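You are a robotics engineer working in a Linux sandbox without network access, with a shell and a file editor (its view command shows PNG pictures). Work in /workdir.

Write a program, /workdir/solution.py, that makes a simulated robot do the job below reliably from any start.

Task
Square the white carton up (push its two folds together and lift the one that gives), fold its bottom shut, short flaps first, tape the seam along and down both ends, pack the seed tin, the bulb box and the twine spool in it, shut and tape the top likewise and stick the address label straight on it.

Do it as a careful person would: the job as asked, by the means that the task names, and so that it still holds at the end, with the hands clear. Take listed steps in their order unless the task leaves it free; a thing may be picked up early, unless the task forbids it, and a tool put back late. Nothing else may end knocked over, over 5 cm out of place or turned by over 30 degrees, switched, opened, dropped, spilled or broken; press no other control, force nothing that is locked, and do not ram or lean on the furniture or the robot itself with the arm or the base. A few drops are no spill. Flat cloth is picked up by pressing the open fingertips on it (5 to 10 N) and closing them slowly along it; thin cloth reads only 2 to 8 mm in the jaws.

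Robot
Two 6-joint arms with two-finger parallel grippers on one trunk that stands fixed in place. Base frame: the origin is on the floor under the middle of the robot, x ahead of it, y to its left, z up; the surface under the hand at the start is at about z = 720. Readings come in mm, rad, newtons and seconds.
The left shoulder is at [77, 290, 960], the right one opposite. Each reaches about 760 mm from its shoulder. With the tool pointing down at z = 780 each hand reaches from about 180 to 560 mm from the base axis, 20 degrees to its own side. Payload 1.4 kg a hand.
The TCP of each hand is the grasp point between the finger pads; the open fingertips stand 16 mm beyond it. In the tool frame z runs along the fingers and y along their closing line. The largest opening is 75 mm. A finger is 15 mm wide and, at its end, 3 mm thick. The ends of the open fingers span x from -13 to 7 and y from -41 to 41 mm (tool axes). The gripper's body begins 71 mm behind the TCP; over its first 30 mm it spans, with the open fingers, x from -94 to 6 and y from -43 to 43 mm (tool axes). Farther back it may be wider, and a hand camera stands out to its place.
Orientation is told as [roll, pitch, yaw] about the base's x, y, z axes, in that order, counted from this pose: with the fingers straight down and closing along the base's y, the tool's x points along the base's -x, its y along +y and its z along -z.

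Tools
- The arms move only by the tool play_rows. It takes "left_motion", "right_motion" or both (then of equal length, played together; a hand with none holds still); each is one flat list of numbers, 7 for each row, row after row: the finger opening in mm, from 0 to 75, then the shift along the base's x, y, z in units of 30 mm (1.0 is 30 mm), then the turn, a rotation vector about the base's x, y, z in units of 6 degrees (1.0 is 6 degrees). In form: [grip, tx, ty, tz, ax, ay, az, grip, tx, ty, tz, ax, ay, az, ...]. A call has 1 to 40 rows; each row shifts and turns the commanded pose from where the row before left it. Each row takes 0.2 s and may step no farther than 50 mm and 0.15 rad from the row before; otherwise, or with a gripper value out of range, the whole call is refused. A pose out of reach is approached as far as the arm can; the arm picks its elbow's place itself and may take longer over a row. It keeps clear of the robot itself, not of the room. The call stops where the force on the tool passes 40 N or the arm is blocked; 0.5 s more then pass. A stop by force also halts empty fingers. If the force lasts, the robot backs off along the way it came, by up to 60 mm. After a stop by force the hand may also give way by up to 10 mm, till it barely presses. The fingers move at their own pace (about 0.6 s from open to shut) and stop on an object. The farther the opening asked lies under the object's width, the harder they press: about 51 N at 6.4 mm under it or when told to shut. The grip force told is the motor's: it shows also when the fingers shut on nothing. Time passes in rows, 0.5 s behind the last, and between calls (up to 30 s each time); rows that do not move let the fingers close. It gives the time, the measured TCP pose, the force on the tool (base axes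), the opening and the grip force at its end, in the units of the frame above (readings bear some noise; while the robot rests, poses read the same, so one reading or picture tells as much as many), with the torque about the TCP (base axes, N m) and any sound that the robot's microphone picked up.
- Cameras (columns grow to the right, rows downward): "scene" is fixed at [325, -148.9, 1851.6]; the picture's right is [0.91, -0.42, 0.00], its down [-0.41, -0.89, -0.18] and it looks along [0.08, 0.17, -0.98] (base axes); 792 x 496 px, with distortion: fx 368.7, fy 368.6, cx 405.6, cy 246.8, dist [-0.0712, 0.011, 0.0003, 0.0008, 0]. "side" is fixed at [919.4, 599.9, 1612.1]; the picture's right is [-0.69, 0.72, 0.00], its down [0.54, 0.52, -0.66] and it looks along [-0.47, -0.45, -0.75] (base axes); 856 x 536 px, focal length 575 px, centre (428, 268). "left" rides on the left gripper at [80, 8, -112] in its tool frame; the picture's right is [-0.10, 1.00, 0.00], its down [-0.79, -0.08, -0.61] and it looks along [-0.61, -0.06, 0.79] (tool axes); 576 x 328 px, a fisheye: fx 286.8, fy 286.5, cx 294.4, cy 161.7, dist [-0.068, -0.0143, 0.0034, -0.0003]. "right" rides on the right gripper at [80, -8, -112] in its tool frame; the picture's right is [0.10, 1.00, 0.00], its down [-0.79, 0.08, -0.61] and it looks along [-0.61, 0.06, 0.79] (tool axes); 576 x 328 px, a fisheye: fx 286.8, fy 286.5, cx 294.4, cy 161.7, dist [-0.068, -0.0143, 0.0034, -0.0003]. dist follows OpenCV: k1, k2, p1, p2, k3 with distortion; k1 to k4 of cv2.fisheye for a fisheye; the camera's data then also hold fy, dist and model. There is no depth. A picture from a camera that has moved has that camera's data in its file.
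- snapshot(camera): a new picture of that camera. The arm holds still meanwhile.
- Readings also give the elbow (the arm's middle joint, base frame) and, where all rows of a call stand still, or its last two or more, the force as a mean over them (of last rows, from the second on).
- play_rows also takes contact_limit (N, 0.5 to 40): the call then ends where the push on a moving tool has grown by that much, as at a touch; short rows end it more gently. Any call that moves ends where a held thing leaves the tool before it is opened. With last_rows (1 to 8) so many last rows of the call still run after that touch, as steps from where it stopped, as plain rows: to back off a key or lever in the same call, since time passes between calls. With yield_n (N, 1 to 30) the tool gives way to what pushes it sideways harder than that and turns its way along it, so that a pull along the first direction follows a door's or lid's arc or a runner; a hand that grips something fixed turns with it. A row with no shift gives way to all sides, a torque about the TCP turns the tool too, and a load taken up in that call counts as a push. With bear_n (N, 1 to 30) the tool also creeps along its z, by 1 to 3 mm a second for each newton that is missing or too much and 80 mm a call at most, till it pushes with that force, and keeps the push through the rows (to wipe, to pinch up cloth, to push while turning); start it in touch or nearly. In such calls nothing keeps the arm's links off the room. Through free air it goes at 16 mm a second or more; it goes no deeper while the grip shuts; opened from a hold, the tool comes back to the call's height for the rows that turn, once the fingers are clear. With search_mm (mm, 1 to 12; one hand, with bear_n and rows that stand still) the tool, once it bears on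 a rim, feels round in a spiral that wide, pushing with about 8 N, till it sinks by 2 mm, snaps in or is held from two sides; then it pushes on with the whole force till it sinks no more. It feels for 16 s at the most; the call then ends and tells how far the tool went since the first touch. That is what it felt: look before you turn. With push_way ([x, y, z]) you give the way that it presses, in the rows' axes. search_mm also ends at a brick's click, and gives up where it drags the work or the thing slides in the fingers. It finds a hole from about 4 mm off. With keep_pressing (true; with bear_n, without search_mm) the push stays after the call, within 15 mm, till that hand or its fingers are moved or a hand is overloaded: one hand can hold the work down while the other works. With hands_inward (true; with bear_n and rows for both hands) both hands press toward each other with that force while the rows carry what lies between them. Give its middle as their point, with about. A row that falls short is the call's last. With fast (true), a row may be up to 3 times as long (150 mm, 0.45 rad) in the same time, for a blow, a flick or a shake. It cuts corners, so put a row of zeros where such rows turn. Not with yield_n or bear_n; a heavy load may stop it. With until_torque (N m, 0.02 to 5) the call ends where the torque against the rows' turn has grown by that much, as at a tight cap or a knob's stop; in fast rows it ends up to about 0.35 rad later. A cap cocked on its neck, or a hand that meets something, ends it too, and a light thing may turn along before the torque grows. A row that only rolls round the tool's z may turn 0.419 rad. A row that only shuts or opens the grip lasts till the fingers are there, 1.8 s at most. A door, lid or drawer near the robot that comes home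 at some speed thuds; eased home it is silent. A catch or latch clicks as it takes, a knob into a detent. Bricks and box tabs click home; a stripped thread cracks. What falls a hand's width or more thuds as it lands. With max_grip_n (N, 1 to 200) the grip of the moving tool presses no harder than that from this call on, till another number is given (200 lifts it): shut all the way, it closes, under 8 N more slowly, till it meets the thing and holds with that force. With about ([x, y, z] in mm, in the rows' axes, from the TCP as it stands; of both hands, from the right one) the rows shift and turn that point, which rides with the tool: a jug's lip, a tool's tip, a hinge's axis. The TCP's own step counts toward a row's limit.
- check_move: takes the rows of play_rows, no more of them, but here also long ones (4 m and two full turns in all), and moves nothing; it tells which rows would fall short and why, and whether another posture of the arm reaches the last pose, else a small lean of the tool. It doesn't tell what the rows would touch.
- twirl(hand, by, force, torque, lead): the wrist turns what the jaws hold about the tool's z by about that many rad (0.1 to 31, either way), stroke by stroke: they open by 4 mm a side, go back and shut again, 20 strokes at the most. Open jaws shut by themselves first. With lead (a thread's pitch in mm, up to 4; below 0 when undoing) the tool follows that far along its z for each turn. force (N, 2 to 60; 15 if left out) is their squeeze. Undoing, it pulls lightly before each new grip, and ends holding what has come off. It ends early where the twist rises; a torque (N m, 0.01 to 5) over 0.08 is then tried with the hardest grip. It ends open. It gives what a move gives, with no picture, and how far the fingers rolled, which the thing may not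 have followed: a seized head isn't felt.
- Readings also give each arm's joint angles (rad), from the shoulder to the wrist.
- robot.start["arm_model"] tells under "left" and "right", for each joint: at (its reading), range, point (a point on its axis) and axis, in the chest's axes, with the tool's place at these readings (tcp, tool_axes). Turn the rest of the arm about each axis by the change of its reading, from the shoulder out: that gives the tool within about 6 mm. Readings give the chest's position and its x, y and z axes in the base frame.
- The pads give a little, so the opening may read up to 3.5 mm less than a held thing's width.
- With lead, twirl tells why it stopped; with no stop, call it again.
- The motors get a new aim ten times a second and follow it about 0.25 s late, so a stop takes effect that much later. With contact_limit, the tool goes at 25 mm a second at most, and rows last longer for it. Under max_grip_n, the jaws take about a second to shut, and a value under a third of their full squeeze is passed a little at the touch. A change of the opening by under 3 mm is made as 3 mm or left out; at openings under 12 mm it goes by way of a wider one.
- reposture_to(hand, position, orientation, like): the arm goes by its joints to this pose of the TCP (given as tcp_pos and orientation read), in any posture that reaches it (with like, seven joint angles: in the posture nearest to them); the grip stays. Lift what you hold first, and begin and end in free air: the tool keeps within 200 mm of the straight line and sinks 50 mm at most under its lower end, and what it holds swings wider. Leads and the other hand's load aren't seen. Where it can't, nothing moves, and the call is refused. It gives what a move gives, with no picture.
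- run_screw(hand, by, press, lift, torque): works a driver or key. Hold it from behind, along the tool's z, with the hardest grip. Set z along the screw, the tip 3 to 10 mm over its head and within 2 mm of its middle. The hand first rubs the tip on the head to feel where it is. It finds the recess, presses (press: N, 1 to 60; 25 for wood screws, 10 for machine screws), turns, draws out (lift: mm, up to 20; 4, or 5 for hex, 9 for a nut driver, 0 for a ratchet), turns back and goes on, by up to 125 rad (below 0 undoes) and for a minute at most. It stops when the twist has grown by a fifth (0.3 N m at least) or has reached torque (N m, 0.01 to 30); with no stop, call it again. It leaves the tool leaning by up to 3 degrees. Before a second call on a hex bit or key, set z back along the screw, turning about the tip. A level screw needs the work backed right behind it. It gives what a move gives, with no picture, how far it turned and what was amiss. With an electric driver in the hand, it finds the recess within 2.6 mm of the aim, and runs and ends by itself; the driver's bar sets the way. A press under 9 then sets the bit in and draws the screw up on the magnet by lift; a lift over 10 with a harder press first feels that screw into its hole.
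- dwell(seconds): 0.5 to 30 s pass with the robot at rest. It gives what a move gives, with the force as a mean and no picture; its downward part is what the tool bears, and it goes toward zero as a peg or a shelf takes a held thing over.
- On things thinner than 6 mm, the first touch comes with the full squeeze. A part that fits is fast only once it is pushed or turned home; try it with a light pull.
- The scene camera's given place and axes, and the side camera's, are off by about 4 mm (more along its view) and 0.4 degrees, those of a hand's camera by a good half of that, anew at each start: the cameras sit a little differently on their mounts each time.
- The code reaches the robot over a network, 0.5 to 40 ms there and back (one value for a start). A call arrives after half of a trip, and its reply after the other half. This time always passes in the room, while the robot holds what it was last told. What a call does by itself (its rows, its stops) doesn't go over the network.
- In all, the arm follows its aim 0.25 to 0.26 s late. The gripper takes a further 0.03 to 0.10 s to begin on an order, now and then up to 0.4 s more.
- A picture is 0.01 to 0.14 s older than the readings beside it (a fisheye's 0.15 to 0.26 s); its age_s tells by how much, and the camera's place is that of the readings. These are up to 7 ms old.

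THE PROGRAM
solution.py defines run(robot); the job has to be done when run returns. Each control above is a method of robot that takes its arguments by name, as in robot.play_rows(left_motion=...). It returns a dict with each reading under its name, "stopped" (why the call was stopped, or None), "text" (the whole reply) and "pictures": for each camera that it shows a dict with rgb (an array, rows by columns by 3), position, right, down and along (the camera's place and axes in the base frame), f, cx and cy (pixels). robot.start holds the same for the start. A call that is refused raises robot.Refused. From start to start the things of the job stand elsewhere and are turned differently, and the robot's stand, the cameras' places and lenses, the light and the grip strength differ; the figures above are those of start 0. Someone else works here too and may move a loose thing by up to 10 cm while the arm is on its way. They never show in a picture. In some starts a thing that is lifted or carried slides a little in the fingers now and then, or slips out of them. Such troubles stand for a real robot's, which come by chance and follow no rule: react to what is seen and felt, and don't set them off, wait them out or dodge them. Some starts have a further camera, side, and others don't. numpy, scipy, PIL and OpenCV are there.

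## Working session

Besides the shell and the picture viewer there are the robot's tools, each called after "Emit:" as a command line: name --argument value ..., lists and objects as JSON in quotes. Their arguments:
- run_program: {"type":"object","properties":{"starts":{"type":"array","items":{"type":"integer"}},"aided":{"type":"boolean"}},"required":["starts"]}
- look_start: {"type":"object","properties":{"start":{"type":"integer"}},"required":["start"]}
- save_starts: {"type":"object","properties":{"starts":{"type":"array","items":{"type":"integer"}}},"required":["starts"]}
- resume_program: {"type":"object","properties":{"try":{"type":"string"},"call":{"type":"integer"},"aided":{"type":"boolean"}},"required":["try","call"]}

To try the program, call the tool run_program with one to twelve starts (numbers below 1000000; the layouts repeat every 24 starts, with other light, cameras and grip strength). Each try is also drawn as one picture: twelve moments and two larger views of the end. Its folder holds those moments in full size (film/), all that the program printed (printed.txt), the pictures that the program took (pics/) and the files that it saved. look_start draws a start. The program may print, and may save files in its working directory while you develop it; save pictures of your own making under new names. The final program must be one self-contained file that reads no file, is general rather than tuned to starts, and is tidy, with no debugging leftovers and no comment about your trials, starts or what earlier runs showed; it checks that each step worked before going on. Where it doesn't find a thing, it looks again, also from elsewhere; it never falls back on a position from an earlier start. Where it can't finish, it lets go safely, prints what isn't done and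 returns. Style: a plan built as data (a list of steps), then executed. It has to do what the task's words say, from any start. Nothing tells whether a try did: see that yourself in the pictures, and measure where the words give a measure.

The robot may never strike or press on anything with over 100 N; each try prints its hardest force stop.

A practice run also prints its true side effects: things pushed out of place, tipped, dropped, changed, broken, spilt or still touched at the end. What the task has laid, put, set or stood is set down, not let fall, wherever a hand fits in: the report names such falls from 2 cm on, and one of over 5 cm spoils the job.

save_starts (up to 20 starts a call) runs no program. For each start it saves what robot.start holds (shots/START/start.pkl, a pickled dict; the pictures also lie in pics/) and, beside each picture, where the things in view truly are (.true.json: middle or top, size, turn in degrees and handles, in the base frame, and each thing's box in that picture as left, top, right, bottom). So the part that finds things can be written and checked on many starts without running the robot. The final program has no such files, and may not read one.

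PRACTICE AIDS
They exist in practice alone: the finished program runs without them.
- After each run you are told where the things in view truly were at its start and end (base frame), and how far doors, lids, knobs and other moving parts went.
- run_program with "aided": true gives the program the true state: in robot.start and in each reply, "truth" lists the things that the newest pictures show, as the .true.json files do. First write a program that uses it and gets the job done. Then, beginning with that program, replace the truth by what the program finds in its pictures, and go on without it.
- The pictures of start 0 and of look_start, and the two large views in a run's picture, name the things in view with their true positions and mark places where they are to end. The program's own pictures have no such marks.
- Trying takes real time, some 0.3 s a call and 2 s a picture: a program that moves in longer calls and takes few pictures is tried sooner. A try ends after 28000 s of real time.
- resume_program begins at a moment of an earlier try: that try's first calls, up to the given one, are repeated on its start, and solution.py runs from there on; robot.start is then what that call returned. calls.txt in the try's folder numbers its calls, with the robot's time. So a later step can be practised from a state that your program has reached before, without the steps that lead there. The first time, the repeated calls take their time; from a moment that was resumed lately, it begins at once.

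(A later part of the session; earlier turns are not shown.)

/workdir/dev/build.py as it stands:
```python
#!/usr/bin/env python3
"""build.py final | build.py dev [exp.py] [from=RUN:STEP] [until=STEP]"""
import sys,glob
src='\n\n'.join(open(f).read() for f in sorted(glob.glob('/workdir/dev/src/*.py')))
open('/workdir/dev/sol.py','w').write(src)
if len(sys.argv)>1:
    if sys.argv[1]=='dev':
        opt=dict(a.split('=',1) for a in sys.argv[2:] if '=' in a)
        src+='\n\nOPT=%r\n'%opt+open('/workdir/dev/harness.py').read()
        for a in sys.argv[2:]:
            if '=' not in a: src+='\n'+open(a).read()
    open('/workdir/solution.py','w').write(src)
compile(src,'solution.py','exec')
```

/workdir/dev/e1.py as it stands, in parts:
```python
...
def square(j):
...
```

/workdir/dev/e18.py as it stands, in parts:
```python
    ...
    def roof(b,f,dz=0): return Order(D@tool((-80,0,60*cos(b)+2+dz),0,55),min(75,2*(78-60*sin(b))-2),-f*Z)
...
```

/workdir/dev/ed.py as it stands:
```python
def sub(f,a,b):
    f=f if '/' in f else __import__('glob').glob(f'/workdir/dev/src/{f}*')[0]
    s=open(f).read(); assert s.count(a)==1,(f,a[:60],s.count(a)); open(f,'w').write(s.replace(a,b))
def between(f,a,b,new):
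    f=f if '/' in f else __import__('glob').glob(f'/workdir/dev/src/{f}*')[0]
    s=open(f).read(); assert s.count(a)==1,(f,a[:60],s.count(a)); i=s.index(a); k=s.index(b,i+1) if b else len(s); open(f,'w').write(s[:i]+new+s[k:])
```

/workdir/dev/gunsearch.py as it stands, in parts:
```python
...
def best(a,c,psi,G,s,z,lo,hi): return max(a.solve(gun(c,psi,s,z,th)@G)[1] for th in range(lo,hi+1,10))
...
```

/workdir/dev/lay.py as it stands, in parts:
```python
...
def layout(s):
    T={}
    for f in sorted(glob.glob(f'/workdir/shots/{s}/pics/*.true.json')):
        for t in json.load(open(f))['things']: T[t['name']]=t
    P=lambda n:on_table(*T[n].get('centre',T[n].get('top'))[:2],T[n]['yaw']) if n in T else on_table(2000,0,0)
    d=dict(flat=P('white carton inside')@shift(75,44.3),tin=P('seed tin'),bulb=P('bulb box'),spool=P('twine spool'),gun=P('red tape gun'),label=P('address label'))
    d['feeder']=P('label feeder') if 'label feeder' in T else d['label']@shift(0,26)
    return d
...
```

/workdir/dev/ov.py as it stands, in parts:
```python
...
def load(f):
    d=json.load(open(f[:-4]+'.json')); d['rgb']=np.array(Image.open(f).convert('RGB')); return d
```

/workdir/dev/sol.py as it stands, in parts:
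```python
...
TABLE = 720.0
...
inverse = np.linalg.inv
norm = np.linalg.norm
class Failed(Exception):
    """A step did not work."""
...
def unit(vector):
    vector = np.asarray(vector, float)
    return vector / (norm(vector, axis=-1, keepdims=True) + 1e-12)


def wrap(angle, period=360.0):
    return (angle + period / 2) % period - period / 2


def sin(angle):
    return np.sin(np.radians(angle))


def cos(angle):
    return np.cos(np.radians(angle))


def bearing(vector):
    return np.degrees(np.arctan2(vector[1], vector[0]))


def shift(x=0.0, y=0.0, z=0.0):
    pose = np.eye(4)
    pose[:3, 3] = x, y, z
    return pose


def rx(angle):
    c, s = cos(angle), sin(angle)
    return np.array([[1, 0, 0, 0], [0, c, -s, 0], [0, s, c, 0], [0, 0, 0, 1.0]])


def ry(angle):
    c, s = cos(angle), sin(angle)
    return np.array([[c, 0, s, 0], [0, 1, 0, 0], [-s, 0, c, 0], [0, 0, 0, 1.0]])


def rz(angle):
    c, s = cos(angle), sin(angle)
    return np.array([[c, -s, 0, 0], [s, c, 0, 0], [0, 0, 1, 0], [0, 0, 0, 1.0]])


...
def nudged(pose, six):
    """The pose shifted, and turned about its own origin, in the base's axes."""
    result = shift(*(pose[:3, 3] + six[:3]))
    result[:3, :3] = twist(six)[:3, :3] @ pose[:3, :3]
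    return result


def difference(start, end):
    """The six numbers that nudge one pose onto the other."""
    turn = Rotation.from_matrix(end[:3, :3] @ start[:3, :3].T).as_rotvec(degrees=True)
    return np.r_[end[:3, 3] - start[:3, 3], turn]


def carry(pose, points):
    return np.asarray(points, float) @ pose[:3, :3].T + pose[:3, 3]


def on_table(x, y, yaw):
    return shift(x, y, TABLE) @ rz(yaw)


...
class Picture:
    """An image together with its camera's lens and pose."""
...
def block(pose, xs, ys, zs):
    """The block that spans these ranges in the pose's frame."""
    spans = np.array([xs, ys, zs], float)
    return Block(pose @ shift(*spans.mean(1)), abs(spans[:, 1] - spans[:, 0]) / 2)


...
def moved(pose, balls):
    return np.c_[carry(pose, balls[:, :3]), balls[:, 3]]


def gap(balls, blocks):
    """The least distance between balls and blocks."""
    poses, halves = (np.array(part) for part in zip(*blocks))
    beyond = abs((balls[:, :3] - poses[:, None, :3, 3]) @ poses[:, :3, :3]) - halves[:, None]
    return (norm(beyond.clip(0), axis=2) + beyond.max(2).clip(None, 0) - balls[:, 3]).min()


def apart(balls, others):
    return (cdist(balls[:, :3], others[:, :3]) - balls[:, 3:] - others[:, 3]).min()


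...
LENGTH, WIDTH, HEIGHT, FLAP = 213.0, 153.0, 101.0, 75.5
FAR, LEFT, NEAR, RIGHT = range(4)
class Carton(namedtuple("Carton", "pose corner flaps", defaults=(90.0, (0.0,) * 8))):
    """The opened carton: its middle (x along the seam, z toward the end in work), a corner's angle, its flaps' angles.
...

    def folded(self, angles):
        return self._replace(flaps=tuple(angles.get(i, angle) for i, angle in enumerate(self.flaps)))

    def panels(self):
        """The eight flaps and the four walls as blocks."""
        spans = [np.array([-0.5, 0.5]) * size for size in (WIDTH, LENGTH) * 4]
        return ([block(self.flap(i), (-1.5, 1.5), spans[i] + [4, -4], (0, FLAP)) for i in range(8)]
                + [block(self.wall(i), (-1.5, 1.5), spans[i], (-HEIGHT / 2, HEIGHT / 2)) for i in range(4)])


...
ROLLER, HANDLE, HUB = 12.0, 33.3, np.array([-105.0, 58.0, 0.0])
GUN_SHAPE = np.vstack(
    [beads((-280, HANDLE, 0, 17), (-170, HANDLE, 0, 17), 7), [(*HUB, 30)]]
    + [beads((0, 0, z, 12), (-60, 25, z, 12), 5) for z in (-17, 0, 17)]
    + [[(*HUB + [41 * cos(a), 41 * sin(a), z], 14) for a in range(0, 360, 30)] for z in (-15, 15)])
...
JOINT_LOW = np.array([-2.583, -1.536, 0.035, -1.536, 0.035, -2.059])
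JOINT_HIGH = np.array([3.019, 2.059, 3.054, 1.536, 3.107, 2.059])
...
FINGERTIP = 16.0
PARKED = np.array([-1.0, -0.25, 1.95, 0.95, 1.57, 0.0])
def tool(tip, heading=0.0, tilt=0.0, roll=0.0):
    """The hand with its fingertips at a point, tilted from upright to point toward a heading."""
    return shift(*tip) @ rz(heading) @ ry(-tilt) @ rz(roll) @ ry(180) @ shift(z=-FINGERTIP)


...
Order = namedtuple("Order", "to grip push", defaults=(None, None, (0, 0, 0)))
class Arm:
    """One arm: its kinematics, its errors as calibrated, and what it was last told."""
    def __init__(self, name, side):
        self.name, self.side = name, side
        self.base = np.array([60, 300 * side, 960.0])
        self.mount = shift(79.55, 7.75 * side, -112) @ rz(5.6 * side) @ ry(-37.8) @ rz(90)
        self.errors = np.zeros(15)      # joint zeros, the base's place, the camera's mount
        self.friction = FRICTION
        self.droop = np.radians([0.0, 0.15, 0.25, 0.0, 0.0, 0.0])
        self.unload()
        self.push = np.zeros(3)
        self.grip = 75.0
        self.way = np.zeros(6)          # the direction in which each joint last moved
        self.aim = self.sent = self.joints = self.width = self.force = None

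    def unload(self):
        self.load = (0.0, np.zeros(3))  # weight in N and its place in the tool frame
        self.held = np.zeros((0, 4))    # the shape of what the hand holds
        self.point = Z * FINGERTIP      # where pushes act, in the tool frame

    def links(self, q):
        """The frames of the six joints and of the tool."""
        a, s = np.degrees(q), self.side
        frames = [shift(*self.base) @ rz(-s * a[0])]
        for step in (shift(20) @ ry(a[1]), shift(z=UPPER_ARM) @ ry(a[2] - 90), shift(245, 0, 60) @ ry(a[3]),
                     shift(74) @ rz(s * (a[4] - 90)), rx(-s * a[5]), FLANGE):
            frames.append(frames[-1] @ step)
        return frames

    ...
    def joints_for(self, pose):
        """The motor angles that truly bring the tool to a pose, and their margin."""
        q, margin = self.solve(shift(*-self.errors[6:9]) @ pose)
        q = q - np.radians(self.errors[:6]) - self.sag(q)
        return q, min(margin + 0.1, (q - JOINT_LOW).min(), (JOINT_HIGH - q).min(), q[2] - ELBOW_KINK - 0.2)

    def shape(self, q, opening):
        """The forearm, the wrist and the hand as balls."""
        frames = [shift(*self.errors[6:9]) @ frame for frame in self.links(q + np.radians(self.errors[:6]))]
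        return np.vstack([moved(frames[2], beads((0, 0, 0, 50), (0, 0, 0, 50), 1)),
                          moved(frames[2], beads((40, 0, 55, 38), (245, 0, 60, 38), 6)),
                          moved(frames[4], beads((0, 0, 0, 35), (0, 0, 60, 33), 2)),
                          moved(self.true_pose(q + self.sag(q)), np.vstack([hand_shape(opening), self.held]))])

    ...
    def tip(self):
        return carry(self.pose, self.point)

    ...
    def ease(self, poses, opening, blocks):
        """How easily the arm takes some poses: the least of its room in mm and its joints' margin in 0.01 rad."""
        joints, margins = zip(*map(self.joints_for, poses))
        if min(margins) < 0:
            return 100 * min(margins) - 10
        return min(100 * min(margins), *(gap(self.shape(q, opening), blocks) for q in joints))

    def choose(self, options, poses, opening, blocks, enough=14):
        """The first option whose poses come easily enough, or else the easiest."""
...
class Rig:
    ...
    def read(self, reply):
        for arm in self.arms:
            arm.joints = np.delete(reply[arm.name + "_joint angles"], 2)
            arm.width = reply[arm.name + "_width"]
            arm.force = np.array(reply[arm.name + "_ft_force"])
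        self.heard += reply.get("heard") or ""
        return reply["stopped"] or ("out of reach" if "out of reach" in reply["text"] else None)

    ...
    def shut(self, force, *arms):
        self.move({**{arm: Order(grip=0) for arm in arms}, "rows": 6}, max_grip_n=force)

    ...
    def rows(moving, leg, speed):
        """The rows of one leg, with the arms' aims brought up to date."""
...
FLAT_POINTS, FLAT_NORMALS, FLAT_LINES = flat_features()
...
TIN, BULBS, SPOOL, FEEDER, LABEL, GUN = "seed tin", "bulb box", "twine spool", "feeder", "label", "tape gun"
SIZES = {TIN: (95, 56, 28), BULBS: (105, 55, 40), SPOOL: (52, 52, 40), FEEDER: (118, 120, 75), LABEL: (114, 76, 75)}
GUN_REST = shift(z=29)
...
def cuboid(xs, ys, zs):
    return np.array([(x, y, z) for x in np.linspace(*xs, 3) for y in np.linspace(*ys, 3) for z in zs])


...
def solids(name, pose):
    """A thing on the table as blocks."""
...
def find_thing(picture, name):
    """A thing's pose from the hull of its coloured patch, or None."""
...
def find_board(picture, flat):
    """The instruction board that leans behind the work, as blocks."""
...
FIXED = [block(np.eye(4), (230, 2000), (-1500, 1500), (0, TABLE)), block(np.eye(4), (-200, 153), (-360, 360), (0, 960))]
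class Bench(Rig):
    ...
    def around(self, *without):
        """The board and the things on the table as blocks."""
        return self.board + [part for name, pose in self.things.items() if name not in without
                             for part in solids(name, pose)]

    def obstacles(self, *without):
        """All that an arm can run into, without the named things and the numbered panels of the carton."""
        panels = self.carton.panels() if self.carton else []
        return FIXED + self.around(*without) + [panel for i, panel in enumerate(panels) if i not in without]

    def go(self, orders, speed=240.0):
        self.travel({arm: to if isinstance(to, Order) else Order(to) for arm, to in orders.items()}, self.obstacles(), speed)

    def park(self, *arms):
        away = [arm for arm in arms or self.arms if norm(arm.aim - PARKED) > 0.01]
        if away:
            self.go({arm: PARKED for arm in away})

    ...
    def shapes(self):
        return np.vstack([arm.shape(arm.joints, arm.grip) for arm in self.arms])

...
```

View /workdir/v/a.png

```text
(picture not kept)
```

```bash
cd /workdir; cat > dev/src/55_steps.py <<'EOF'
# ---------------------------------------------------------------- the steps

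# Where the carton stands for folding and taping, for turning over and for packing: there both arms reach best.
FOLDING, FLIPPING, PACKING = (485, 20, 44), (465, 0, 90), (450, -20, 108)
ELBOW_ROOM = block(np.eye(4), (300, 660), (-235, 250), (TABLE, TABLE + 60))
FLOOR = 6 - HEIGHT / 2


def pinch(carton, index, angle, along, heading, lean, up=40.0, out=0.0):
    """The fingers astride a flap."""
    return carton.flap(index, angle) @ tool((0, along, up), heading, lean) @ shift(z=-out)


def short_pinch(carton, arm, lean, out=0.0):
    """The fingers astride the short flap on the arm's own side."""
    return pinch(carton, 1 - arm.side, 0, 8 * arm.side, -90 * arm.side, lean, 50, out)


def flap_push(carton, index, angle, up, along, rest):
    """A point on a creased flap's outer face, and the push that holds the flap at that angle."""
    flap = carton.flap(index, angle)
    moment = (230, 320)[index % 2] * np.clip((angle - rest) / 29, 0, 1)
    return carry(flap, [3, along, up]), -flap[:3, 0] * moment / up


def top_grasp(name, turn, tilt, lean=0.0, along=0.0):
    """The hand across the top of a thing, in the thing's frame."""
    return rz(turn) @ shift(along, 0, SIZES[name][2] - 17) @ rx(lean) @ tool((0, 0, 0), 0, tilt)


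def gun_grasp(along, tilt, turn):
    """The hand across the gun's handle, in the gun's frame."""
    return shift(along, HANDLE) @ rz(turn) @ ry(180 - tilt)


CARRYING, TAPING = gun_grasp(-206, 15, 0), gun_grasp(-186, -5, 180)


def stuffing(name):
    """Balls that fill a thing's lower half."""
    if name == GUN:
        return moved(GUN_REST, GUN_SHAPE)
    x, y = np.array(SIZES[name][:2]) / (2.6 if name == SPOOL else 2) - 8
    return np.c_[cuboid((-x, x), (-y, y), [10]), np.full(9, 10)]


def between(start, end, part):
    return nudged(start, difference(start, end) * part)


class Job(Bench):
    """The steps of the job. Each looks first, may be begun anew, and raises Failed unless it has worked."""

    def __init__(self, robot):
        super().__init__(robot)
        self.gun_home = self.gun_park = self.gun_grasp = self.flat_goal = None
        self.weight = 1.7

    # ---- loose things

    def close_on(self, arm, name, grasp, width, force):
        """Come down on a thing from just above it, grip it and lift it."""
        pose = self.things[name] @ grasp
        self.move({arm: pose @ shift(z=-42)}, speed=100)
        self.settle(arm, within=2.5)
        self.move({arm: pose}, speed=60)
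        self.shut(force, arm)
        if abs(arm.width + 1 - width) > 5:
            raise Failed(f"the {name} is not in the fingers")
        del self.things[name]
        arm.held = moved(inverse(grasp), stuffing(name))
        arm.load = (4.0, carry(inverse(grasp), [-125, 42, 29])) if name == GUN else (0.8, Z * FINGERTIP)
        self.move({arm: shift(z=65) @ pose}, speed=70)

    def pick(self, arm, name, grasps):
        """Take a small thing, after a close look at it; tell by which of the grasps."""
        for _ in range(4):
            pose = self.things[name]
            grasp = arm.choose(grasps, lambda g: [pose @ g, shift(z=65) @ pose @ g], 75, self.obstacles(name), 7)
            self.go({arm: Order(pose @ grasp @ shift(22, 0, -105), 75)})
            seen = find_thing(self.glance(arm)[0], name)
            if seen is None:
                self.park(arm)
                self.see(name)
                continue
            turn = wrap(difference(pose, seen)[5], 180) * (name != SPOOL)
            self.things[name] = on_table(*seen[:2, 3], bearing(pose[:, 0]) + turn)
            if norm((seen - pose)[:2, 3]) < 18 and abs(turn) < 8:
                self.close_on(arm, name, grasp, SIZES[name][1], 12)
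                return grasp
        raise Failed(f"the {name} could not be taken")

    def set_down(self, arm, name, pose, grasp):
        hand = pose @ grasp
        self.go({arm: shift(z=65) @ hand}, 150)
        self.move({arm: shift(z=14) @ hand}, speed=80)
        arm.unload()
        self.move({arm: shift(z=-2) @ hand}, speed=25)
        self.move({arm: Order(grip=min(75, arm.width + 28)), "rows": 4}, {arm: shift(z=65) @ hand})
        self.things[name] = pose

    def shift_thing(self, arm, name, keep_free):
        """Move a small thing to a free place within easy reach."""
        old = self.things[name]
        grasp = self.pick(arm, name, [top_grasp(name, turn, tilt, lean) for lean, tilt, turn in product(
            (0, 8, -8, 18, -18), (0, 15, 30, 45), range(0, 360, 45 if name == SPOOL else 180))])
        places = [on_table(x, arm.side * y, yaw) for x in range(400, 500, 20) for y in range(280, 541, 20)
                  for yaw in (90, -90, 45, -135, 135, -45, 0, 180)]
        places.sort(key=lambda place: norm((place - old)[:2, 3]))
        place = arm.choose(places, lambda p: [p @ grasp], 75, self.around() + keep_free, 22)
        self.set_down(arm, name, place, grasp)
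        self.park(arm)
        self.see(name)

    def make_room(self, name):
        """Move a thing that lies in the way of the work, or too far off to be taken with the hand upright."""
        pose = self.see(name)
        reach = max(self.right.ease([shift(z=65) @ pose @ top_grasp(name, turn, tilt)], 75, FIXED)
                    for turn in (0, 180) for tilt in (-15, 10))
        if gap(moved(pose, stuffing(name)), [ELBOW_ROOM]) < 0 or reach < 4:
            self.shift_thing(self.right, name, [ELBOW_ROOM, self.flat_block(self.flat)])

    @staticmethod
    def flat_block(flat, swing=0):
        return block(flat, (-182 - swing, 182), (-128, 128), (0, 60))

    # ---- the tape gun

    def take_gun(self, grasp):
        pose, grasp = self.see(GUN), GUN_REST @ grasp
        self.go({self.left: Order(pose @ grasp @ shift(z=-85), 60)})
        self.close_on(self.left, GUN, grasp, 22, 200)

    def choose_places(self):
        """Where to square the carton, and where to lay the gun so that the hand can take it either way round."""
        self.flat_goal = self.right.choose(
            [on_table(520, y, -90) for y in range(30, 121, 10)], lambda flat: [hook(flat, 192, 0, 17)], 70,
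            self.around(GUN, SPOOL) + [block(self.things[FEEDER] @ shift(-70, -40), (-59, 59), (-60, 60), (0, 75))], 12)
        keep_free = [self.flat_block(self.flat), self.flat_block(self.flat_goal, 55)]
        places = [on_table(x, y, yaw) @ shift(195, -HANDLE) for y in range(420, 581, 20)
                  for x in range(380, 541, 20) for yaw in (-60, -45, -75, -30)]
        places = [p for p in places if carry(p, [-125, 42, 0])[1] < 540
                  and self.left.ease([p @ shift(z=z) @ g for z in (29, 94) for g in (CARRYING, TAPING)], 60, FIXED) > 8]
        for without in ((GUN,), (GUN, SPOOL)):
            rooms = [gap(moved(p, stuffing(GUN)), keep_free + self.around(*without)) for p in places]
            self.gun_park = places[np.argmax(np.minimum(rooms, 45))]
            if max(rooms) > 25:
                break
        if SPOOL in without:
            self.shift_thing(self.left, SPOOL, keep_free + solids(GUN, self.gun_park))

    def park_gun(self):
        self.gun_home = self.things[GUN] if self.gun_home is None else self.gun_home
        self.take_gun(CARRYING)
        self.set_down(self.left, GUN, self.gun_park, GUN_REST @ CARRYING)
        self.park()

    def return_gun(self):
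        self.take_gun(CARRYING)
        blocks = self.around() + (self.carton.panels() if self.carton else [])
        home = self.left.choose([shift(y=y) @ self.gun_home for y in (0, 15, 30)],
                                lambda p: [p @ GUN_REST @ CARRYING], 50, blocks, 10)
        self.set_down(self.left, GUN, home, GUN_REST @ CARRYING)
        self.park()
        off = difference(*(pose @ shift(-141, 50) for pose in (self.gun_home, self.see(GUN))))
        if norm(off[:2]) > 42 or abs(off[5]) > 20:
            raise Failed("the tape gun is not back in its place")

    # ---- opening the carton

    def slide(self, start, end, spots, height, inward, tilt, force):
        """Slide what lies at one pose to another, with the shut fingertips pressed on two spots of it."""
        def hands(part, up=0.0, press=0.0, drag=0.0):
            here, ahead = between(start, end, part), between(start, end, part + 0.01)
            return {arm: Order(tool(carry(here, spot) + (height + up) * Z, -arm.side * inward, tilt), 0,
                               press * (drag * unit(carry(ahead, spot) - carry(here, spot)) - Z))
                    for arm, spot in zip(self.arms, spots)}
        self.go(hands(0, 70))
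        self.move(hands(0, 15), {**hands(0, 0, force), "speed": 25})
        self.move(*(hands(part, 0, force, 0.35) for part in (0.01, 0.25, 0.5, 0.75, 1)), speed=40)
        self.move(hands(1), hands(1, 60))
        self.park()

    def place_flat(self):
        rim = np.c_[FLAT_POINTS[~FLAT_LINES], np.zeros((~FLAT_LINES).sum())]
        for stroke in range(7):
            flat = self.see_flat()
            off = difference(flat, self.flat_goal)
            if norm(off[:2]) < 9 and abs(off[5]) < 4:
                return
            turn = np.clip(off[5], -55, 55)

            def room(*poses):
                return min(gap(moved(between(a, b, part), rim), self.around())
                           for a, b in zip(poses, poses[1:]) for part in np.linspace(0.1, 1, 10))
            yaw, goal = bearing(flat[:, 0]), self.flat_goal[:2, 3]
            ends = [on_table(x, y, yaw + part * turn) for part in (1, 0.3) for x, y in
                    [goal, *product((500, 470, 440), goal[1] + np.array([0, 30, -30, 60]))]]
            end = max(ends, key=lambda pose: min(12, room(flat, pose, self.flat_goal)))
            spots = [carry(rz(-yaw - difference(flat, end)[5] / 2), [0, 95 * arm.side, 0]) for arm in self.arms]
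            self.slide(flat, end, spots, 8, 28, 25, 4 + stroke / 2)
        raise Failed("the flat carton would not slide to its place")

    def square_up(self):
        """Hold the lower layer down, push the fold that gives toward the other and lift it to well past square."""
        left, right = self.arms
        flat = self.see_flat()
        inward = -flat[:3, 0]
        right.point = np.array([0, -35, FINGERTIP])

        def pin(y, z):
            return flat @ tool((-70, y, z), 90, 32, -90)

        def lifted(angle, force):
            tilt = np.interp(angle, [0, 30, 90, 140], [17, 30, 40, 50])
            return {right: Order(hook(flat, 28 + 150 * cos(angle), 150 * sin(angle) - angle / 10, tilt), push=force * inward)}
        self.go({left: Order(pin(-140, 100), 0), right: Order(hook(flat, 192, 100, 17), 70)})
        self.move({left: pin(-140, 30), right: hook(flat, 192, 30, 17)},
                  {left: pin(-135, 7.5), right: hook(flat, 192, 8, 17), "speed": 50})
        self.settle(left)
        self.move({left: pin(-118, 7.5)}, speed=15)
        self.move({left: Order(pin(-118, 4), push=-12 * Z), right: Order(hook(flat, 190, 1, 17), push=-2 * Z), "rows": 4})
        self.move({left: Order(pin(-118, 4), push=-16 * Z - 2 * inward),
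                   right: Order(hook(flat, 176, 1, 17), push=6 * inward - Z), "rows": 6})
        self.move(lifted(7, 5), lifted(18, 5), speed=25)
        self.move(lifted(32, 4), lifted(50, 3), speed=40)
        self.move(*(lifted(angle, 2) for angle in (72, 95, 117, 139)), speed=70)
        self.move(*(lifted(angle, 0) for angle in (123, 107, 91, 75)), speed=70)
        self.move({right: shift(z=80) @ right.goal}, {left: pin(-135, 15), "speed": 60}, {left: pin(-160, 70)})
        right.unload()
        self.carton = Carton(flat @ shift(-75, 0, 1.5) @ rx(90) @ rz(180) @ rz(79) @ shift(-WIDTH / 2) @ rz(-79), 79)
        self.park()
        if self.see_carton().corner < 60:
            raise Failed("the carton did not open")

    def grip_short_flaps(self, carton, leans):
        self.go({arm: Order(short_pinch(carton, arm, leans[arm], 60), 40) for arm in self.arms})
        self.move({arm: short_pinch(carton, arm, leans[arm]) for arm in self.arms}, speed=60)
        self.shut(25, *self.arms)
        self.check_flaps(*self.arms)
        for arm in self.arms:
            arm.load = (self.weight / 2, Z * 100)

    @staticmethod
    def check_flaps(*arms):
        if any(not 0.8 < arm.width < 9 for arm in arms):
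            raise Failed("a flap is not in the fingers")

    def bring(self, poses, leans, speed=55.0):
        self.move(*({arm: short_pinch(Carton(pose), arm, leans[arm]) for arm in self.arms} for pose in poses), speed=speed)
        self.carton = self.carton._replace(pose=poses[-1])

    def release_short_flaps(self, pose, leans):
        for arm in self.arms:
            arm.unload()
        self.bring([pose], leans, 30)
        self.move({**{arm: Order(grip=50) for arm in self.arms}, "rows": 3},
                  {arm: short_pinch(Carton(pose), arm, leans[arm] + 10, 55) for arm in self.arms})
        self.park()

    def stand_up(self):
        """Tip the lying carton onto its top flaps, by its short bottom flaps."""
        lying = self.see_carton()
        foot = lying.wall(LEFT)[:3, 3]
        start, end = on_table(*foot[:2], bearing(lying.pose[:, 0])), on_table(465, 10, 90)

        def tipped(angle, up=6):
            return between(start, end, angle / 90) @ shift(z=76 * cos(angle) + 127 * sin(angle) + up) @ rx(angle - 90)
        leans = dict.fromkeys(self.arms, -27)
        self.grip_short_flaps(lying, leans)
        self.bring([tipped(angle) for angle in (0, 15, 30, 48)] + [tipped(48, 0)], leans)
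        for arm in self.arms:
            leans[arm] = 20
            self.move({arm: Order(grip=25), "rows": 3}, {arm: short_pinch(Carton(tipped(48, 0)), arm, 20)}, speed=100)
            self.shut(25, arm)
        self.bring([tipped(angle) for angle in (60, 75, 90)], leans)
        self.release_short_flaps(tipped(90, -1), leans)
        self.see_carton(corner=87)

    def turn(self, place):
        """Take the standing carton to a place by its short flaps."""
        for _ in range(5):
            carton = self.see_carton()
            goal = shift(*place[:2], carton.pose[2, 3]) @ rz(place[2])
            off = difference(carton.pose, goal)
            if norm(off[:2]) < 16 and abs(off[5]) < 4:
                return
            for part in (1, 0.6, 0.35):
                way = [shift(z=6) @ between(carton.pose, goal, part * step) for step in np.linspace(0, 1, 6)]

                def path(arm, lean):
                    return [short_pinch(Carton(pose), arm, lean) for pose in way]
                leans = {arm: arm.choose((20, 32, 8, 44, -5, 55, -18), lambda lean: path(arm, lean), 40, FIXED + self.around())
                         for arm in self.arms}
                if min(arm.ease(path(arm, leans[arm]), 40, FIXED) for arm in self.arms) > 5:
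                    break
            self.grip_short_flaps(carton, leans)
            self.bring(way, leans)
            self.release_short_flaps(shift(z=-6) @ way[-1], leans)
        raise Failed("the carton would not come to its place")

    # ---- folding

    def roll_flap(self, arm, index, grips, peak, rest, out):
        """Crease a flap by turning it between the finger pads, which loads the carton with no push."""
        carton, start = self.carton, self.carton.flaps[index]

        def hand(grip, angle, out=0.0):
            return pinch(carton, index, angle, *grip, out)
        grip = arm.choose(grips, lambda g: [hand(g, start, out), hand(g, start), hand(g, peak / 2), hand(g, peak),
                                            hand(g, rest, out)], 24, FIXED + self.around(), 9)
        self.go({arm: Order(hand(grip, start, out), 40)})
        self.move({arm: hand(grip, start)}, speed=60)
        self.shut(40, arm)
        self.check_flaps(arm)
        self.move(*({arm: Order(hand(grip, angle), push=-1.5 * Z)} for angle in np.linspace(start, peak, 5)[1:]), speed=65)
        self.move({arm: hand(grip, (peak + rest) / 2)}, {arm: hand(grip, rest)}, {arm: Order(grip=22), "rows": 3},
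                  {arm: hand(grip, rest, out)}, speed=85)
        self.carton = carton.folded({index: rest})

    def crease_short_flaps(self):
        self.turn(FOLDING)
        for index, along, heading, leans in ((FAR, -10, -90, (35, 45, 25)), (NEAR, 0, 90, (25, 35, 15))):
            if self.carton.flaps[index] < 12:
                self.roll_flap(self.left, index, [(along, heading, lean, 40) for lean in leans], 47, 22, 55)
        self.park()
        if min(self.see_carton().flaps[:4:2]) < 10:
            raise Failed("a short flap took no crease")

    def fold_short_flaps(self):
        """Press both short flaps down, hold them with the open left hand, and lay the right long flap over them."""
        left, right = self.arms
        carton = self.see_carton()
        heading = bearing(carton.pose[:, 0])

        def near(angle, up=0.0):
            point, push = flap_push(carton, NEAR, angle, 45, -5, 22)
            return Order(tool(point + up * Z, heading + 5, 55), 0, push)

        def far(angle, reach=58, press=0.0, up=0.0):
            point, push = flap_push(carton, FAR, angle, reach, 5, 22)
            return Order(tool(point + up * Z, heading - 90, 32) @ shift(y=-39), 75, push - press * Z)
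        left.point = np.array([0, 39, FINGERTIP])
        self.go({left: far(5, up=35), right: near(0, 50)})
        self.move({left: far(5), right: near(0)})
        self.move(*({left: far(a), right: near(b)} for a, b in ((22, 22), (35, 40), (50, 60), (58, 80), (62, 98))), speed=50)
        self.move({left: far(75, 62)}, {left: far(85, 67)}, {left: far(96, 67)}, speed=40)
        left.unload()
        self.move({left: far(96, 67, 3.5), right: near(70).to}, {right: shift(*-110 * carton.pose[:3, 0]) @ near(70, 30).to})
        self.carton = carton.folded({FAR: 88, NEAR: 88})
        self.roll_flap(right, RIGHT, [(-70, 90, lean, 40) for lean in (70, 62, 54, 46)], 62, 32, 70)
        self.move({left: left.goal @ shift(z=-60)}, {left: shift(z=50) @ left.goal @ shift(z=-60)})
        self.park()
        flaps = self.see_carton().flaps
        if min(flaps[FAR], flaps[NEAR]) < 65 or flaps[RIGHT] < 18:
            raise Failed("the short flaps did not stay down")

    def fold_long_flaps(self):
        """Crease the left long flap, then press both flat from either side, so that they stay as a low roof."""
        if self.see_carton().flaps[LEFT] < 22:
            self.roll_flap(self.right, LEFT, [(72, -90, lean, 48) for lean in (70, 62, 54, 46)], 70, 36, 90)
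            self.park()
        carton = self.see_carton()
        if carton.flaps[LEFT] < 22:
            raise Failed("the left long flap took no crease")
        heading = bearing(carton.pose[:, 0])

        def hands(angle, up=0.0, share=1.0):
            orders = {}
            for arm, index, along, turn, tilt in ((self.left, LEFT, -20, -90, 50), (self.right, RIGHT, 5, 0, 55)):
                point, push = flap_push(carton, index, angle, 55, along, 25)
                orders[arm] = Order(tool(point + up * Z, heading + turn, tilt), 0, share * push)
            return orders
        self.go(hands(10, 50))
        self.move(hands(10), *({**hands(angle), "speed": 40} for angle in (30, 42, 55, 68, 80, 95)))
        self.move(*(hands(angle, share=0) for angle in (70, 50, 30)), hands(30, 50, 0))
        self.carton = carton.folded({LEFT: 45, RIGHT: 45})
        self.park()
        if min(self.see_carton().flaps[1:4:2]) < 37:
            raise Failed("the long flaps spring up too far")

    # ---- taping

    def roller(self, along, up, pitch, push=(0, 0), speed=40.0):
        """A leg that takes the gun's roller to a place in the plane of the seam, its handle ahead and raised."""
        seam = self.carton.seam
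        gun = seam @ shift(along, 3, up - 11) @ ry(-pitch) @ rz(180) @ rx(90)
        return {self.left: Order(gun @ self.gun_grasp, push=push[0] * seam[:3, 0] + push[1] * Z), "rows": 2, "speed": speed}

    def run_out(self):
        """Roll the tape on to the far end and down it, and cut it off. The roller goes round the edge out of touch."""
        at, down, back = self.roller, (0, -5.5), (-5, 0)
        self.move(at(57, 12, 45, down), at(101, 12, 25, down))
        self.move(at(101, 14, 25), at(123, 14, 20))
        self.move(at(123, -6, 20))
        self.move(at(117, -6, 20, back, 20))
        self.move(at(117, -55, 20, back))
        self.heard = ""
        self.move(*(at(117, -52, pitch, (-4, 0)) for pitch in (35, 48, 60)))
        self.move(at(157, -45, 60), at(157, 80, 55, speed=100))

    def first_strip(self):
        """Squeeze the roof flat between the right hand's fingers, and tape its far half down."""
        seam, at = self.carton.seam, self.roller

        def astride(angle, force, up=0.0):
            hand = seam @ tool((-80, 0, 60 * cos(angle) + 2 + up), 0, 55)
            return {self.right: Order(hand, min(75, 154 - 120 * sin(angle)), -force * Z)}
        self.go(astride(30, 0, 50))
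        self.move(astride(30, 0, 15))
        self.move(*map(astride, range(40, 91, 10), (1, 3, 6, 9, 11, 13)), speed=30)
        if self.right.tip[2] > seam[2, 3] + 12:
            raise Failed("the long flaps do not shut")
        self.glimpse({LEFT: 90, RIGHT: 90})
        self.go({self.left: at(17, 60, 45)[self.left]}, 150)
        self.move(at(17, 22, 45), at(17, 12, 45, (0, -5.5), 15))
        self.run_out()
        self.move({self.right: shift(z=45) @ self.right.goal})

    def whole_strip(self):
        """Hold the carton down beside the seam, and tape from the near end over the seam to the far end."""
        at, on, down = self.roller, (5, 0), (0, -5.5)
        hold = self.carton.seam @ tool((-55, -60, 1), 48, 75)
        self.go({self.right: Order(shift(z=35) @ hold, 0)})
        self.move({self.right: Order(hold, push=-15 * Z)}, speed=25)
        self.glimpse({})
        self.go({self.left: at(-137, 70, 70)[self.left]}, 150)
        self.move(at(-132, -45, 75, speed=100), at(-117, -45, 75, on, 15))
        self.move(at(-117, 0, 75, on))
        self.move(at(-121, 0, 75), at(-121, 18, 70))
        self.move(at(-83, 18, 50))
        self.move(at(-83, 12, 50, down))
        self.move(at(-47, 12, 45, down))
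        self.run_out()
        self.move({self.right: shift(z=50) @ hold})

    def tape(self):
        self.take_gun(TAPING)
        self.gun_grasp = TAPING
        self.left.point = inverse(self.gun_grasp)[:3, 3]
        self.see_carton()
        self.first_strip()
        self.whole_strip()
        self.left.point = Z * FINGERTIP
        self.set_down(self.left, GUN, self.gun_park, GUN_REST @ self.gun_grasp)
        self.park()
        if min(self.see_carton().flaps[1:4:2]) < 80:
            raise Failed("the tape does not hold")

    def glimpse(self, flaps):
        guess = self.carton.folded(flaps)
        self.carton = find_carton(self.scene(), guess, self.shapes()) or guess

    # ---- turning over and packing

    def line_up(self):
        """Slide the carton round on its top flaps until its ends face the two arms."""
        for _ in range(4):
            seam = self.see_carton().seam
            goal = shift(*FLIPPING[:2], seam[2, 3]) @ rz(FLIPPING[2])
            off = difference(seam, goal)
            if norm(off[:2]) < 20 and abs(off[5]) < 6:
                return
            self.slide(seam, goal, [(85, 40, 0), (-85, -40, 0)], 1, 40, 32, 4)
            self.carton = self.carton._replace(pose=shift(z=-HEIGHT / 2) @ goal)
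        raise Failed("the carton would not slide round")

    def turn_over(self):
        """Lift the carton between two fingertips on its ends, and roll it upright with them."""
        carton = self.see_carton()

        def hands(up, roll, force=0.0, apart=0.0):
            walls = {arm: shift(z=up) @ carton.wall(1 - arm.side) for arm in self.arms}
            return {arm: Order(wall @ shift(1.5 + apart, -4 * arm.side, -25) @ rx(-45 * arm.side)
                               @ tool((0, 0, 0), 180, 71 - apart / 2, arm.side * (165 - roll)), 0, -force * wall[:3, 0])
                    for arm, wall in walls.items()}
        self.go(hands(60, 0, apart=55))
        self.move(hands(0, 0, apart=20), {**hands(0, 0), "speed": 30}, {**hands(0, 0, 7), "rows": 4})
        for arm in self.arms:
            arm.load = (self.weight / 2, arm.point)
        self.move(hands(50, 0, 7), speed=50)
        self.move(*(hands(up, roll, 7) for up, roll in ((55, 30), (50, 60), (40, 90), (28, 135), (10, 184))), speed=70)
        self.move(hands(-27, 184, 7), speed=40)
        for arm in self.arms:
            arm.unload()
        self.move({**hands(-27, 184), "rows": 3}, hands(10, 175, apart=45))
        self.carton = Carton(shift(z=2 - FLAP) @ carton.pose, 90, (0,) * 4 + (90,) * 4)
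        self.park()
        self.see_carton()

    def lower_into(self, arm, name, grasp, floor, across, lean):
        """Take a thing in through the middle of the opening and set it down at one side, with the hand leaning."""
        def hand(up, across, lean):
            return floor @ shift(0, across, up + SIZES[name][1] / 2 * abs(sin(lean))) @ rx(lean) @ grasp
        entry = arm.choose((0, 8, -8, 14, -14), lambda a: [hand(190, a, a), hand(100, 2 * a, a)], 60, FIXED, 8)
        way = [hand(195, entry, entry), hand(100, 1.5 * entry, (entry + lean) / 2), hand(42, across, lean)]
        self.go({arm: way[0]}, 170)
        self.settle(arm, within=3)
        self.move({arm: way[1]}, {arm: way[2]}, {arm: hand(10, across, lean)}, speed=60)
        arm.unload()
        self.move({arm: Order(hand(0, across, lean), push=-1.0 * Z)}, speed=25)
        self.move({arm: Order(hand(0, across, lean), arm.width + 9), "rows": 4})
        self.move({arm: way[2]}, {arm: way[1]}, {arm: way[0]}, speed=90)
        self.park(arm)

    def pack_box(self, name, across, lean):
        """Pack the tin or the bulb box lengthwise, toward the carton's left end."""
        self.turn(PACKING)
        self.see(name)
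        # The hand is nearly as long as the carton; its tilt and the place of the grip shift the thing toward one end.
        options = [(turn, tilt, along) for tilt, along in ((-18, 12), (-8, 20), (0, 26), (10, 30)) for turn in (0, 180)]
        grasps = [top_grasp(name, turn, tilt, 0, along) for turn, tilt, along in options]
        grasp = self.pick(self.right, name, grasps)
        turn, tilt, along = next(option for option, g in zip(options, grasps) if g is grasp)
        floor = self.carton.pose @ rz(180) @ shift(7 + 1.85 * tilt - along, 0, FLOOR)
        self.lower_into(self.right, name, rz(-turn) @ grasp, floor, across, lean)
        self.weight += 0.8

    def pack_spool(self):
        self.turn(FOLDING)
        self.see(SPOOL)
        grasp = self.pick(self.left, SPOOL, [top_grasp(SPOOL, turn, -20) for turn in range(0, 360, 15)])
        floor = self.carton.pose @ shift(-48, 0, FLOOR)
        self.lower_into(self.left, SPOOL, rz(180 - bearing(grasp[:, 0])) @ grasp, floor, -12, -8)
        self.weight += 0.8

    # ---- the label

    def stick_label(self):
        left, right = self.arms
        goal = self.see_carton().seam @ shift(0, -30, 1.5)
        label = self.see(LABEL) @ shift(z=SIZES[LABEL][2])

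        def hand(frame, grip, back=0.0, up=0.0, steeper=0.0):
            pitch, heading, roll = grip
            return frame @ shift(-46, 0, up) @ ry(pitch + steeper) @ tool((0, 0, 0), heading, 90, roll) @ shift(z=-back)
        grips = list(product((20, 28, 36, 44), (0, 20, -20, 40, -40), (-90, 90)))
        grip = right.choose(grips, lambda g: [hand(label @ shift(-35), g), hand(label, g), hand(label, g, up=90),
                                              hand(goal, g, up=70), hand(goal @ shift(-40), g, up=4)],
                            24, FIXED + self.around(LABEL, FEEDER), 10)
        self.go({right: Order(hand(label @ shift(-45), grip, up=50), 24)})
        self.move({right: hand(label @ shift(-35), grip)})
        self.settle(right, within=2)
        self.move({right: hand(label, grip)}, speed=30)
        self.shut(20, right)
        self.move({right: hand(label, grip, up=50), "speed": 30}, {right: hand(label, grip, up=110)}, speed=60)
        del self.things[LABEL]
        self.go({right: hand(goal @ shift(10), grip, up=100)}, 120)
        self.move({right: hand(goal @ shift(11), grip, up=55)}, speed=60)
        self.move({right: hand(goal @ shift(4), grip, up=25)}, {right: hand(goal, grip, up=4)}, speed=30)

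        def dab(along, up, force=0.0):
            return {left: Order(goal @ tool((along, 10, up), -105, 28), 0, -force * Z), "speed": 20 if force else 100}
        self.go({left: dab(38, 60)[left]})
        self.move(dab(38, 15), dab(38, 0, 4))
        self.move(dab(38, 20), dab(-3, 15), dab(-3, 0, 7))
        self.move({right: Order(hand(goal, grip, up=7), 8), "rows": 3}, {right: hand(goal @ shift(-40), grip, up=7)}, speed=20)
        self.move({right: hand(goal @ shift(-60), grip, up=50)})
        self.park(right)
        self.move(dab(-3, 20), dab(-40, 15), dab(-40, 0, 5))
        self.move(dab(-40, 60))
        self.park()


def hook(flat, x, z, tilt):
    """The open hand over the flat carton, with the tip of the finger behind the fold at x and z."""
    return flat @ tool((x, -40, z), 180, tilt, -90) @ shift(y=35)


def closing(end):
    return [(f"crease the short {end} flaps", Job.crease_short_flaps),
            (f"fold the short {end} flaps", Job.fold_short_flaps),
            (f"fold the long {end} flaps", Job.fold_long_flaps),
            (f"tape the {end}", Job.tape)]


PLAN = [
    ("calibrate the arms", Job.calibrate_arms),
    ("find the things", Job.survey),
    ("make room beside the bulb box", Job.make_room, BULBS),
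    ("make room beside the seed tin", Job.make_room, TIN),
    ("choose the working places", Job.choose_places),
    ("lay the tape gun ready", Job.park_gun),
    ("slide the flat carton to its place", Job.place_flat),
    ("square the carton up", Job.square_up),
    ("stand it bottom up", Job.stand_up),
    *closing("bottom"),
    ("line the carton up", Job.line_up),
    ("turn it over", Job.turn_over),
    ("pack the seed tin", Job.pack_box, TIN, 42, 18),
    ("pack the bulb box", Job.pack_box, BULBS, -24, -5),
    ("pack the twine spool", Job.pack_spool),
    *closing("top"),
    ("stick the label on", Job.stick_label),
    ("put the tape gun back", Job.return_gun),
]
EOF
python3 - <<'EOF'
import sys; sys.path.insert(0,'/workdir/dev')
from ed import *
sub('15','''    def panels(self):''','''    def folded(self, angles):
        return self._replace(flaps=tuple(angles.get(i, angle) for i, angle in enumerate(self.flaps)))

    def panels(self):''')
between('20',"        self.load = (0.0, np.zeros(3))","        self.push = np.zeros(3)\n        self.grip","        self.unload()\n")
sub('20','''    def links(self, q):''','''    def unload(self):
        self.load = (0.0, np.zeros(3))  # weight in N and its place in the tool frame
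        self.held = np.zeros((0, 4))    # the shape of what the hand holds
        self.point = Z * FINGERTIP      # where pushes act, in the tool frame

    def links(self, q):''')
EOF
cat > dev/dry.py <<'EOF'
"""dry.py starts... [steps=a:b]: ideal robot, looks return the expected state; prints thin margins and clearances"""
import sys; sys.path.insert(0,'/workdir/dev')
import sol as S, numpy as np, time, traceback
from sol import *
from lay import layout
import pickle, collections
opt=dict(a.split('=') for a in sys.argv[1:] if '=' in a); lo,hi=map(int,opt.get('steps','0:99').split(':'))
def one(s):
    L=layout(s); d=pickle.load(open(f'/workdir/shots/{s}/start.pkl','rb')); notes=collections.OrderedDict(); clock=[0]
    if L['gun'][0,3]>1500: L['gun']=on_table(600,300,5)
    class Rb: start=d
    class J(Job):
        def move(self,*legs,speed=150.,**o):
            moving=[a for a in self.arms if any(a in l for l in legs)]; clock[0]+=.5
            f=sys._getframe(1)
            while f.f_code.co_name in('travel','go','shut','park'): f=f.f_back
            for l in legs:
                q0={a:a.aim for a in self.arms}; clock[0]+=.2*len(self.rows(moving,l,l.get('speed',speed)))
                for a in self.arms: a.joints=a.aim; a.width=a.grip or self.w
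                if not lo<=self.k<hi: continue
                def note(what,v): k=(self.k,f.f_code.co_name,f.f_lineno,what); notes[k]=min(notes.get(k,99),v)
                for u in (.33,.67,1):
                    sh={a:a.shape(q0[a]+(a.aim-q0[a])*u,a.grip) for a in self.arms}
                    if (g:=apart(*sh.values()))<8: note('apart',round(g))
                    for a in moving:
                        for n,b in [('board',self.board),('body',FIXED[1:])]+[(n,solids(n,p)) for n,p in self.things.items()]:
                            if (g:=gap(sh[a],b))<6 and not(n==f.f_locals.get('name')): note(a.name[0]+':'+n,round(g))
                        if (g:=gap(sh[a][:50],FIXED[:1]))<8: note(a.name[0]+':table',round(g))
                for a in moving:
                    if (m:=a.joints_for(a.goal)[1])<.03: note(a.name[0]+':m'+str(np.argmin(np.r_[np.minimum(a.aim-JOINT_LOW,JOINT_HIGH-a.aim),m+1e-3])+1),round(float(m),2))
        def wait(self,*a): clock[0]+=.5
        def settle(self,*a,**k): clock[0]+=3
        def scene(self): return None
        def glance(self,*a): return [None]
        def see_flat(self): return self.flat
        def see_carton(self,**e): self.carton=self.carton._replace(**e); return self.carton
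        def glimpse(self,f): self.carton=self.carton.folded(f)
        def see(self,n): return self.things[n]
        def close_on(self,arm,name,grasp,width,force): self.w=width; Job.close_on(self,arm,name,grasp,width,force); self.w=width
        def check_flaps(self,*a): pass
        def slide(self,a,b,*r):
            Job.slide(self,a,b,*r)
            if not self.carton:
                rim=np.c_[FLAT_POINTS,np.zeros(len(FLAT_POINTS))]; g=min(gap(moved(between(a,b,u),rim),self.around()) for u in np.linspace(.1,1,10))
                self.flat=b; notes[(self.k,'slide',len(notes),'gap')]=round(g)
        def shift_thing(self,arm,name,k): Job.shift_thing(self,arm,name,k); notes[(self.k,'shifted',0,name)]=self.things[name][:2,3].round().tolist()
    exec(open('/workdir/dev/dry_extra.py').read(),globals(),dict(J=J))
    j=J(Rb); j.flat=L['flat']; j.w=3; S.find_thing=lambda p,n:j.things[n]
    for a in j.arms: a.aim=a.joints=PARKED; a.sent=a.links(PARKED)[6]
    j.things={TIN:L['tin'],BULBS:L['bulb'],SPOOL:L['spool'],GUN:L['gun']@shift(141,-50),LABEL:L['label']@rz(90),FEEDER:L['label']@rz(90)@shift(26)}
    j.board=find_board(Picture(d['pictures']['scene']),j.flat); t=time.time()
    for j.k,(what,step,*args) in list(enumerate(PLAN))[2:hi]:
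        try: step(j,*args)
        except Failed as e: notes[(j.k,'FAILED',traceback.extract_tb(e.__traceback__)[1].lineno,what)]=str(e); break
    print('start',s,f'{clock[0]:.0f}s cpu {time.time()-t:.0f}s goal y',j.flat_goal is not None and j.flat_goal[1,3],'|',*[f'{k[0]}.{k[1]}:{k[2]} {k[3]} {v};' for k,v in notes.items() if k[0]>=lo or k[1]=='FAILED'],flush=True)
if __name__=='__main__':
    from multiprocessing import Pool
    ss=[int(a) for a in sys.argv[1:] if '=' not in a] or range(24)
    Pool(2).map(one,ss,1)
EOF
echo > dev/dry_extra.py; python3 dev/build.py; time OMP_NUM_THREADS=1 python3 dev/dry.py 9 0
```

```text
start 0 152s cpu 4s goal y 30.0 | 3.shifted:0 seed tin [400.0, -320.0]; 6.slide:1 gap 37; 7.square_up:1127 apart 2; 7.square_up:1128 apart 4; 8.grip_short_flaps:1137 l:body -6; 8.grip_short_flaps:1138 l:body 5; 9.FAILED:1222 crease the short bottom flaps the right hand cannot reach [ 378.  -23. 1004.];
start 9 167s cpu 4s goal y 40.0 | 2.shifted:0 bulb box [480.0, -500.0]; 6.slide:1 gap 15; 6.slide:2 gap 36; 7.square_up:1127 apart 1; 7.square_up:1128 apart 3; 8.grip_short_flaps:1137 l:body -8; 8.grip_short_flaps:1138 l:body 3; 9.FAILED:1222 crease the short bottom flaps the right hand cannot reach [ 378.  -23. 1004.];
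real	0m4.551s
user	0m7.936s
sys	0m0.150s
```

```bash
cd /workdir; python3 - <<'EOF'
import sys; sys.path.insert(0,'/workdir/dev')
from ed import *
sub('55',"short_pinch(Carton(pose), arm, leans[arm] + 10, 55)","short_pinch(Carton(pose), arm, leans[arm], 48)")
sub('55',"Order(short_pinch(carton, arm, leans[arm], 60), 40)","Order(short_pinch(carton, arm, leans[arm], 48), 40)")
sub('55',"return [short_pinch(Carton(pose), arm, lean) for pose in way]","return [short_pinch(Carton(pose), arm, lean, out) for pose in way for out in (0, 40)]")
sub('55',"on_table(520, y, -90)","on_table(530, y, -90)")
sub('55',"leans = dict.fromkeys(self.arms, -27)","leans = dict.fromkeys(self.arms, -30)")
sub('55',"(20, 32, 8, 44, -5, 55, -18)","(20, 32, 8, 44, -5, 55, -18, -30)")
EOF
python3 dev/build.py; cat > dev/s11.py <<'EOF'
import sys; sys.path.insert(0,'dev')
from sol import *
A=[Arm('left',1),Arm('right',-1)]
for z in (126,53):
  for x,y,h in ((465,10,90),(475,15,65),(485,20,44),(470,10,44),(450,-20,108)):
    C=Carton(shift(x,y,TABLE+z+6)@rz(h))
    print(z,h,*[a.name[0]+' '+' '.join('%d:%d'%(l,a.ease([short_pinch(C,a,l,o) for o in (0,40)],40,FIXED)) for l in range(-30,61,10)) for a in A],sep=' | ')
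EOF
python3 dev/s11.py
```

```text
126 | 90 | l -30:-205 -20:-154 -10:-98 0:-40 10:-10 20:34 30:61 40:88 50:104 60:82 | r -30:-216 -20:-165 -10:-109 0:-51 10:-16 20:31 30:59 40:86 50:103 60:87
126 | 65 | l -30:-323 -20:-261 -10:-193 0:-121 10:-47 20:23 30:62 40:96 50:114 60:88 | r -30:-106 -20:-73 -10:-49 0:-42 10:-11 20:16 30:31 40:44 50:57 60:51
126 | 44 | l -30:-393 -20:-330 -10:-261 0:-189 10:-115 20:-42 30:36 40:78 50:109 60:102 | r -30:-55 -20:-47 -10:-33 0:-26 10:-21 20:-18 30:-18 40:-22 50:-29 60:-43
126 | 44 | l -30:-376 -20:-313 -10:-245 0:-173 10:-100 20:-27 30:45 40:82 50:113 60:105 | r -30:-42 -20:-31 -10:-23 0:-17 10:-14 20:-12 30:-13 40:-17 50:-25 60:-39
126 | 108 | l -30:-106 -20:-71 -10:-51 0:-33 10:4 20:23 30:40 40:56 50:66 60:52 | r -30:-250 -20:-193 -10:-130 0:-64 10:-18 20:35 30:68 40:98 50:99 60:75
53 | 90 | l -30:-164 -20:-106 -10:-46 0:-11 10:35 20:63 30:90 40:106 50:83 60:63 | r -30:-175 -20:-118 -10:-58 0:-18 10:31 20:61 30:87 40:109 50:89 60:69
53 | 65 | l -30:-282 -20:-214 -10:-141 0:-66 10:11 20:56 30:91 40:120 50:94 60:71 | r -30:-64 -20:-44 -10:-21 0:13 10:31 20:46 30:60 40:72 50:69 60:51
53 | 44 | l -30:-352 -20:-282 -10:-209 0:-134 10:-60 20:18 30:71 40:102 50:111 60:102 | r -30:-16 -20:4 -10:13 0:19 10:22 20:24 30:22 40:18 50:9 60:-15
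53 | 44 | l -30:-334 -20:-266 -10:-193 0:-119 10:-45 20:34 30:76 40:109 50:113 60:97 | r -30:1 -20:11 -10:18 0:24 10:27 20:28 30:26 40:21 50:12 60:-13
53 | 108 | l -30:-65 -20:-46 -10:-19 0:16 10:35 20:53 30:69 40:68 50:57 60:52 | r -30:-209 -20:-145 -10:-78 0:-26 10:32 20:65 30:96 40:103 50:78 60:56
```

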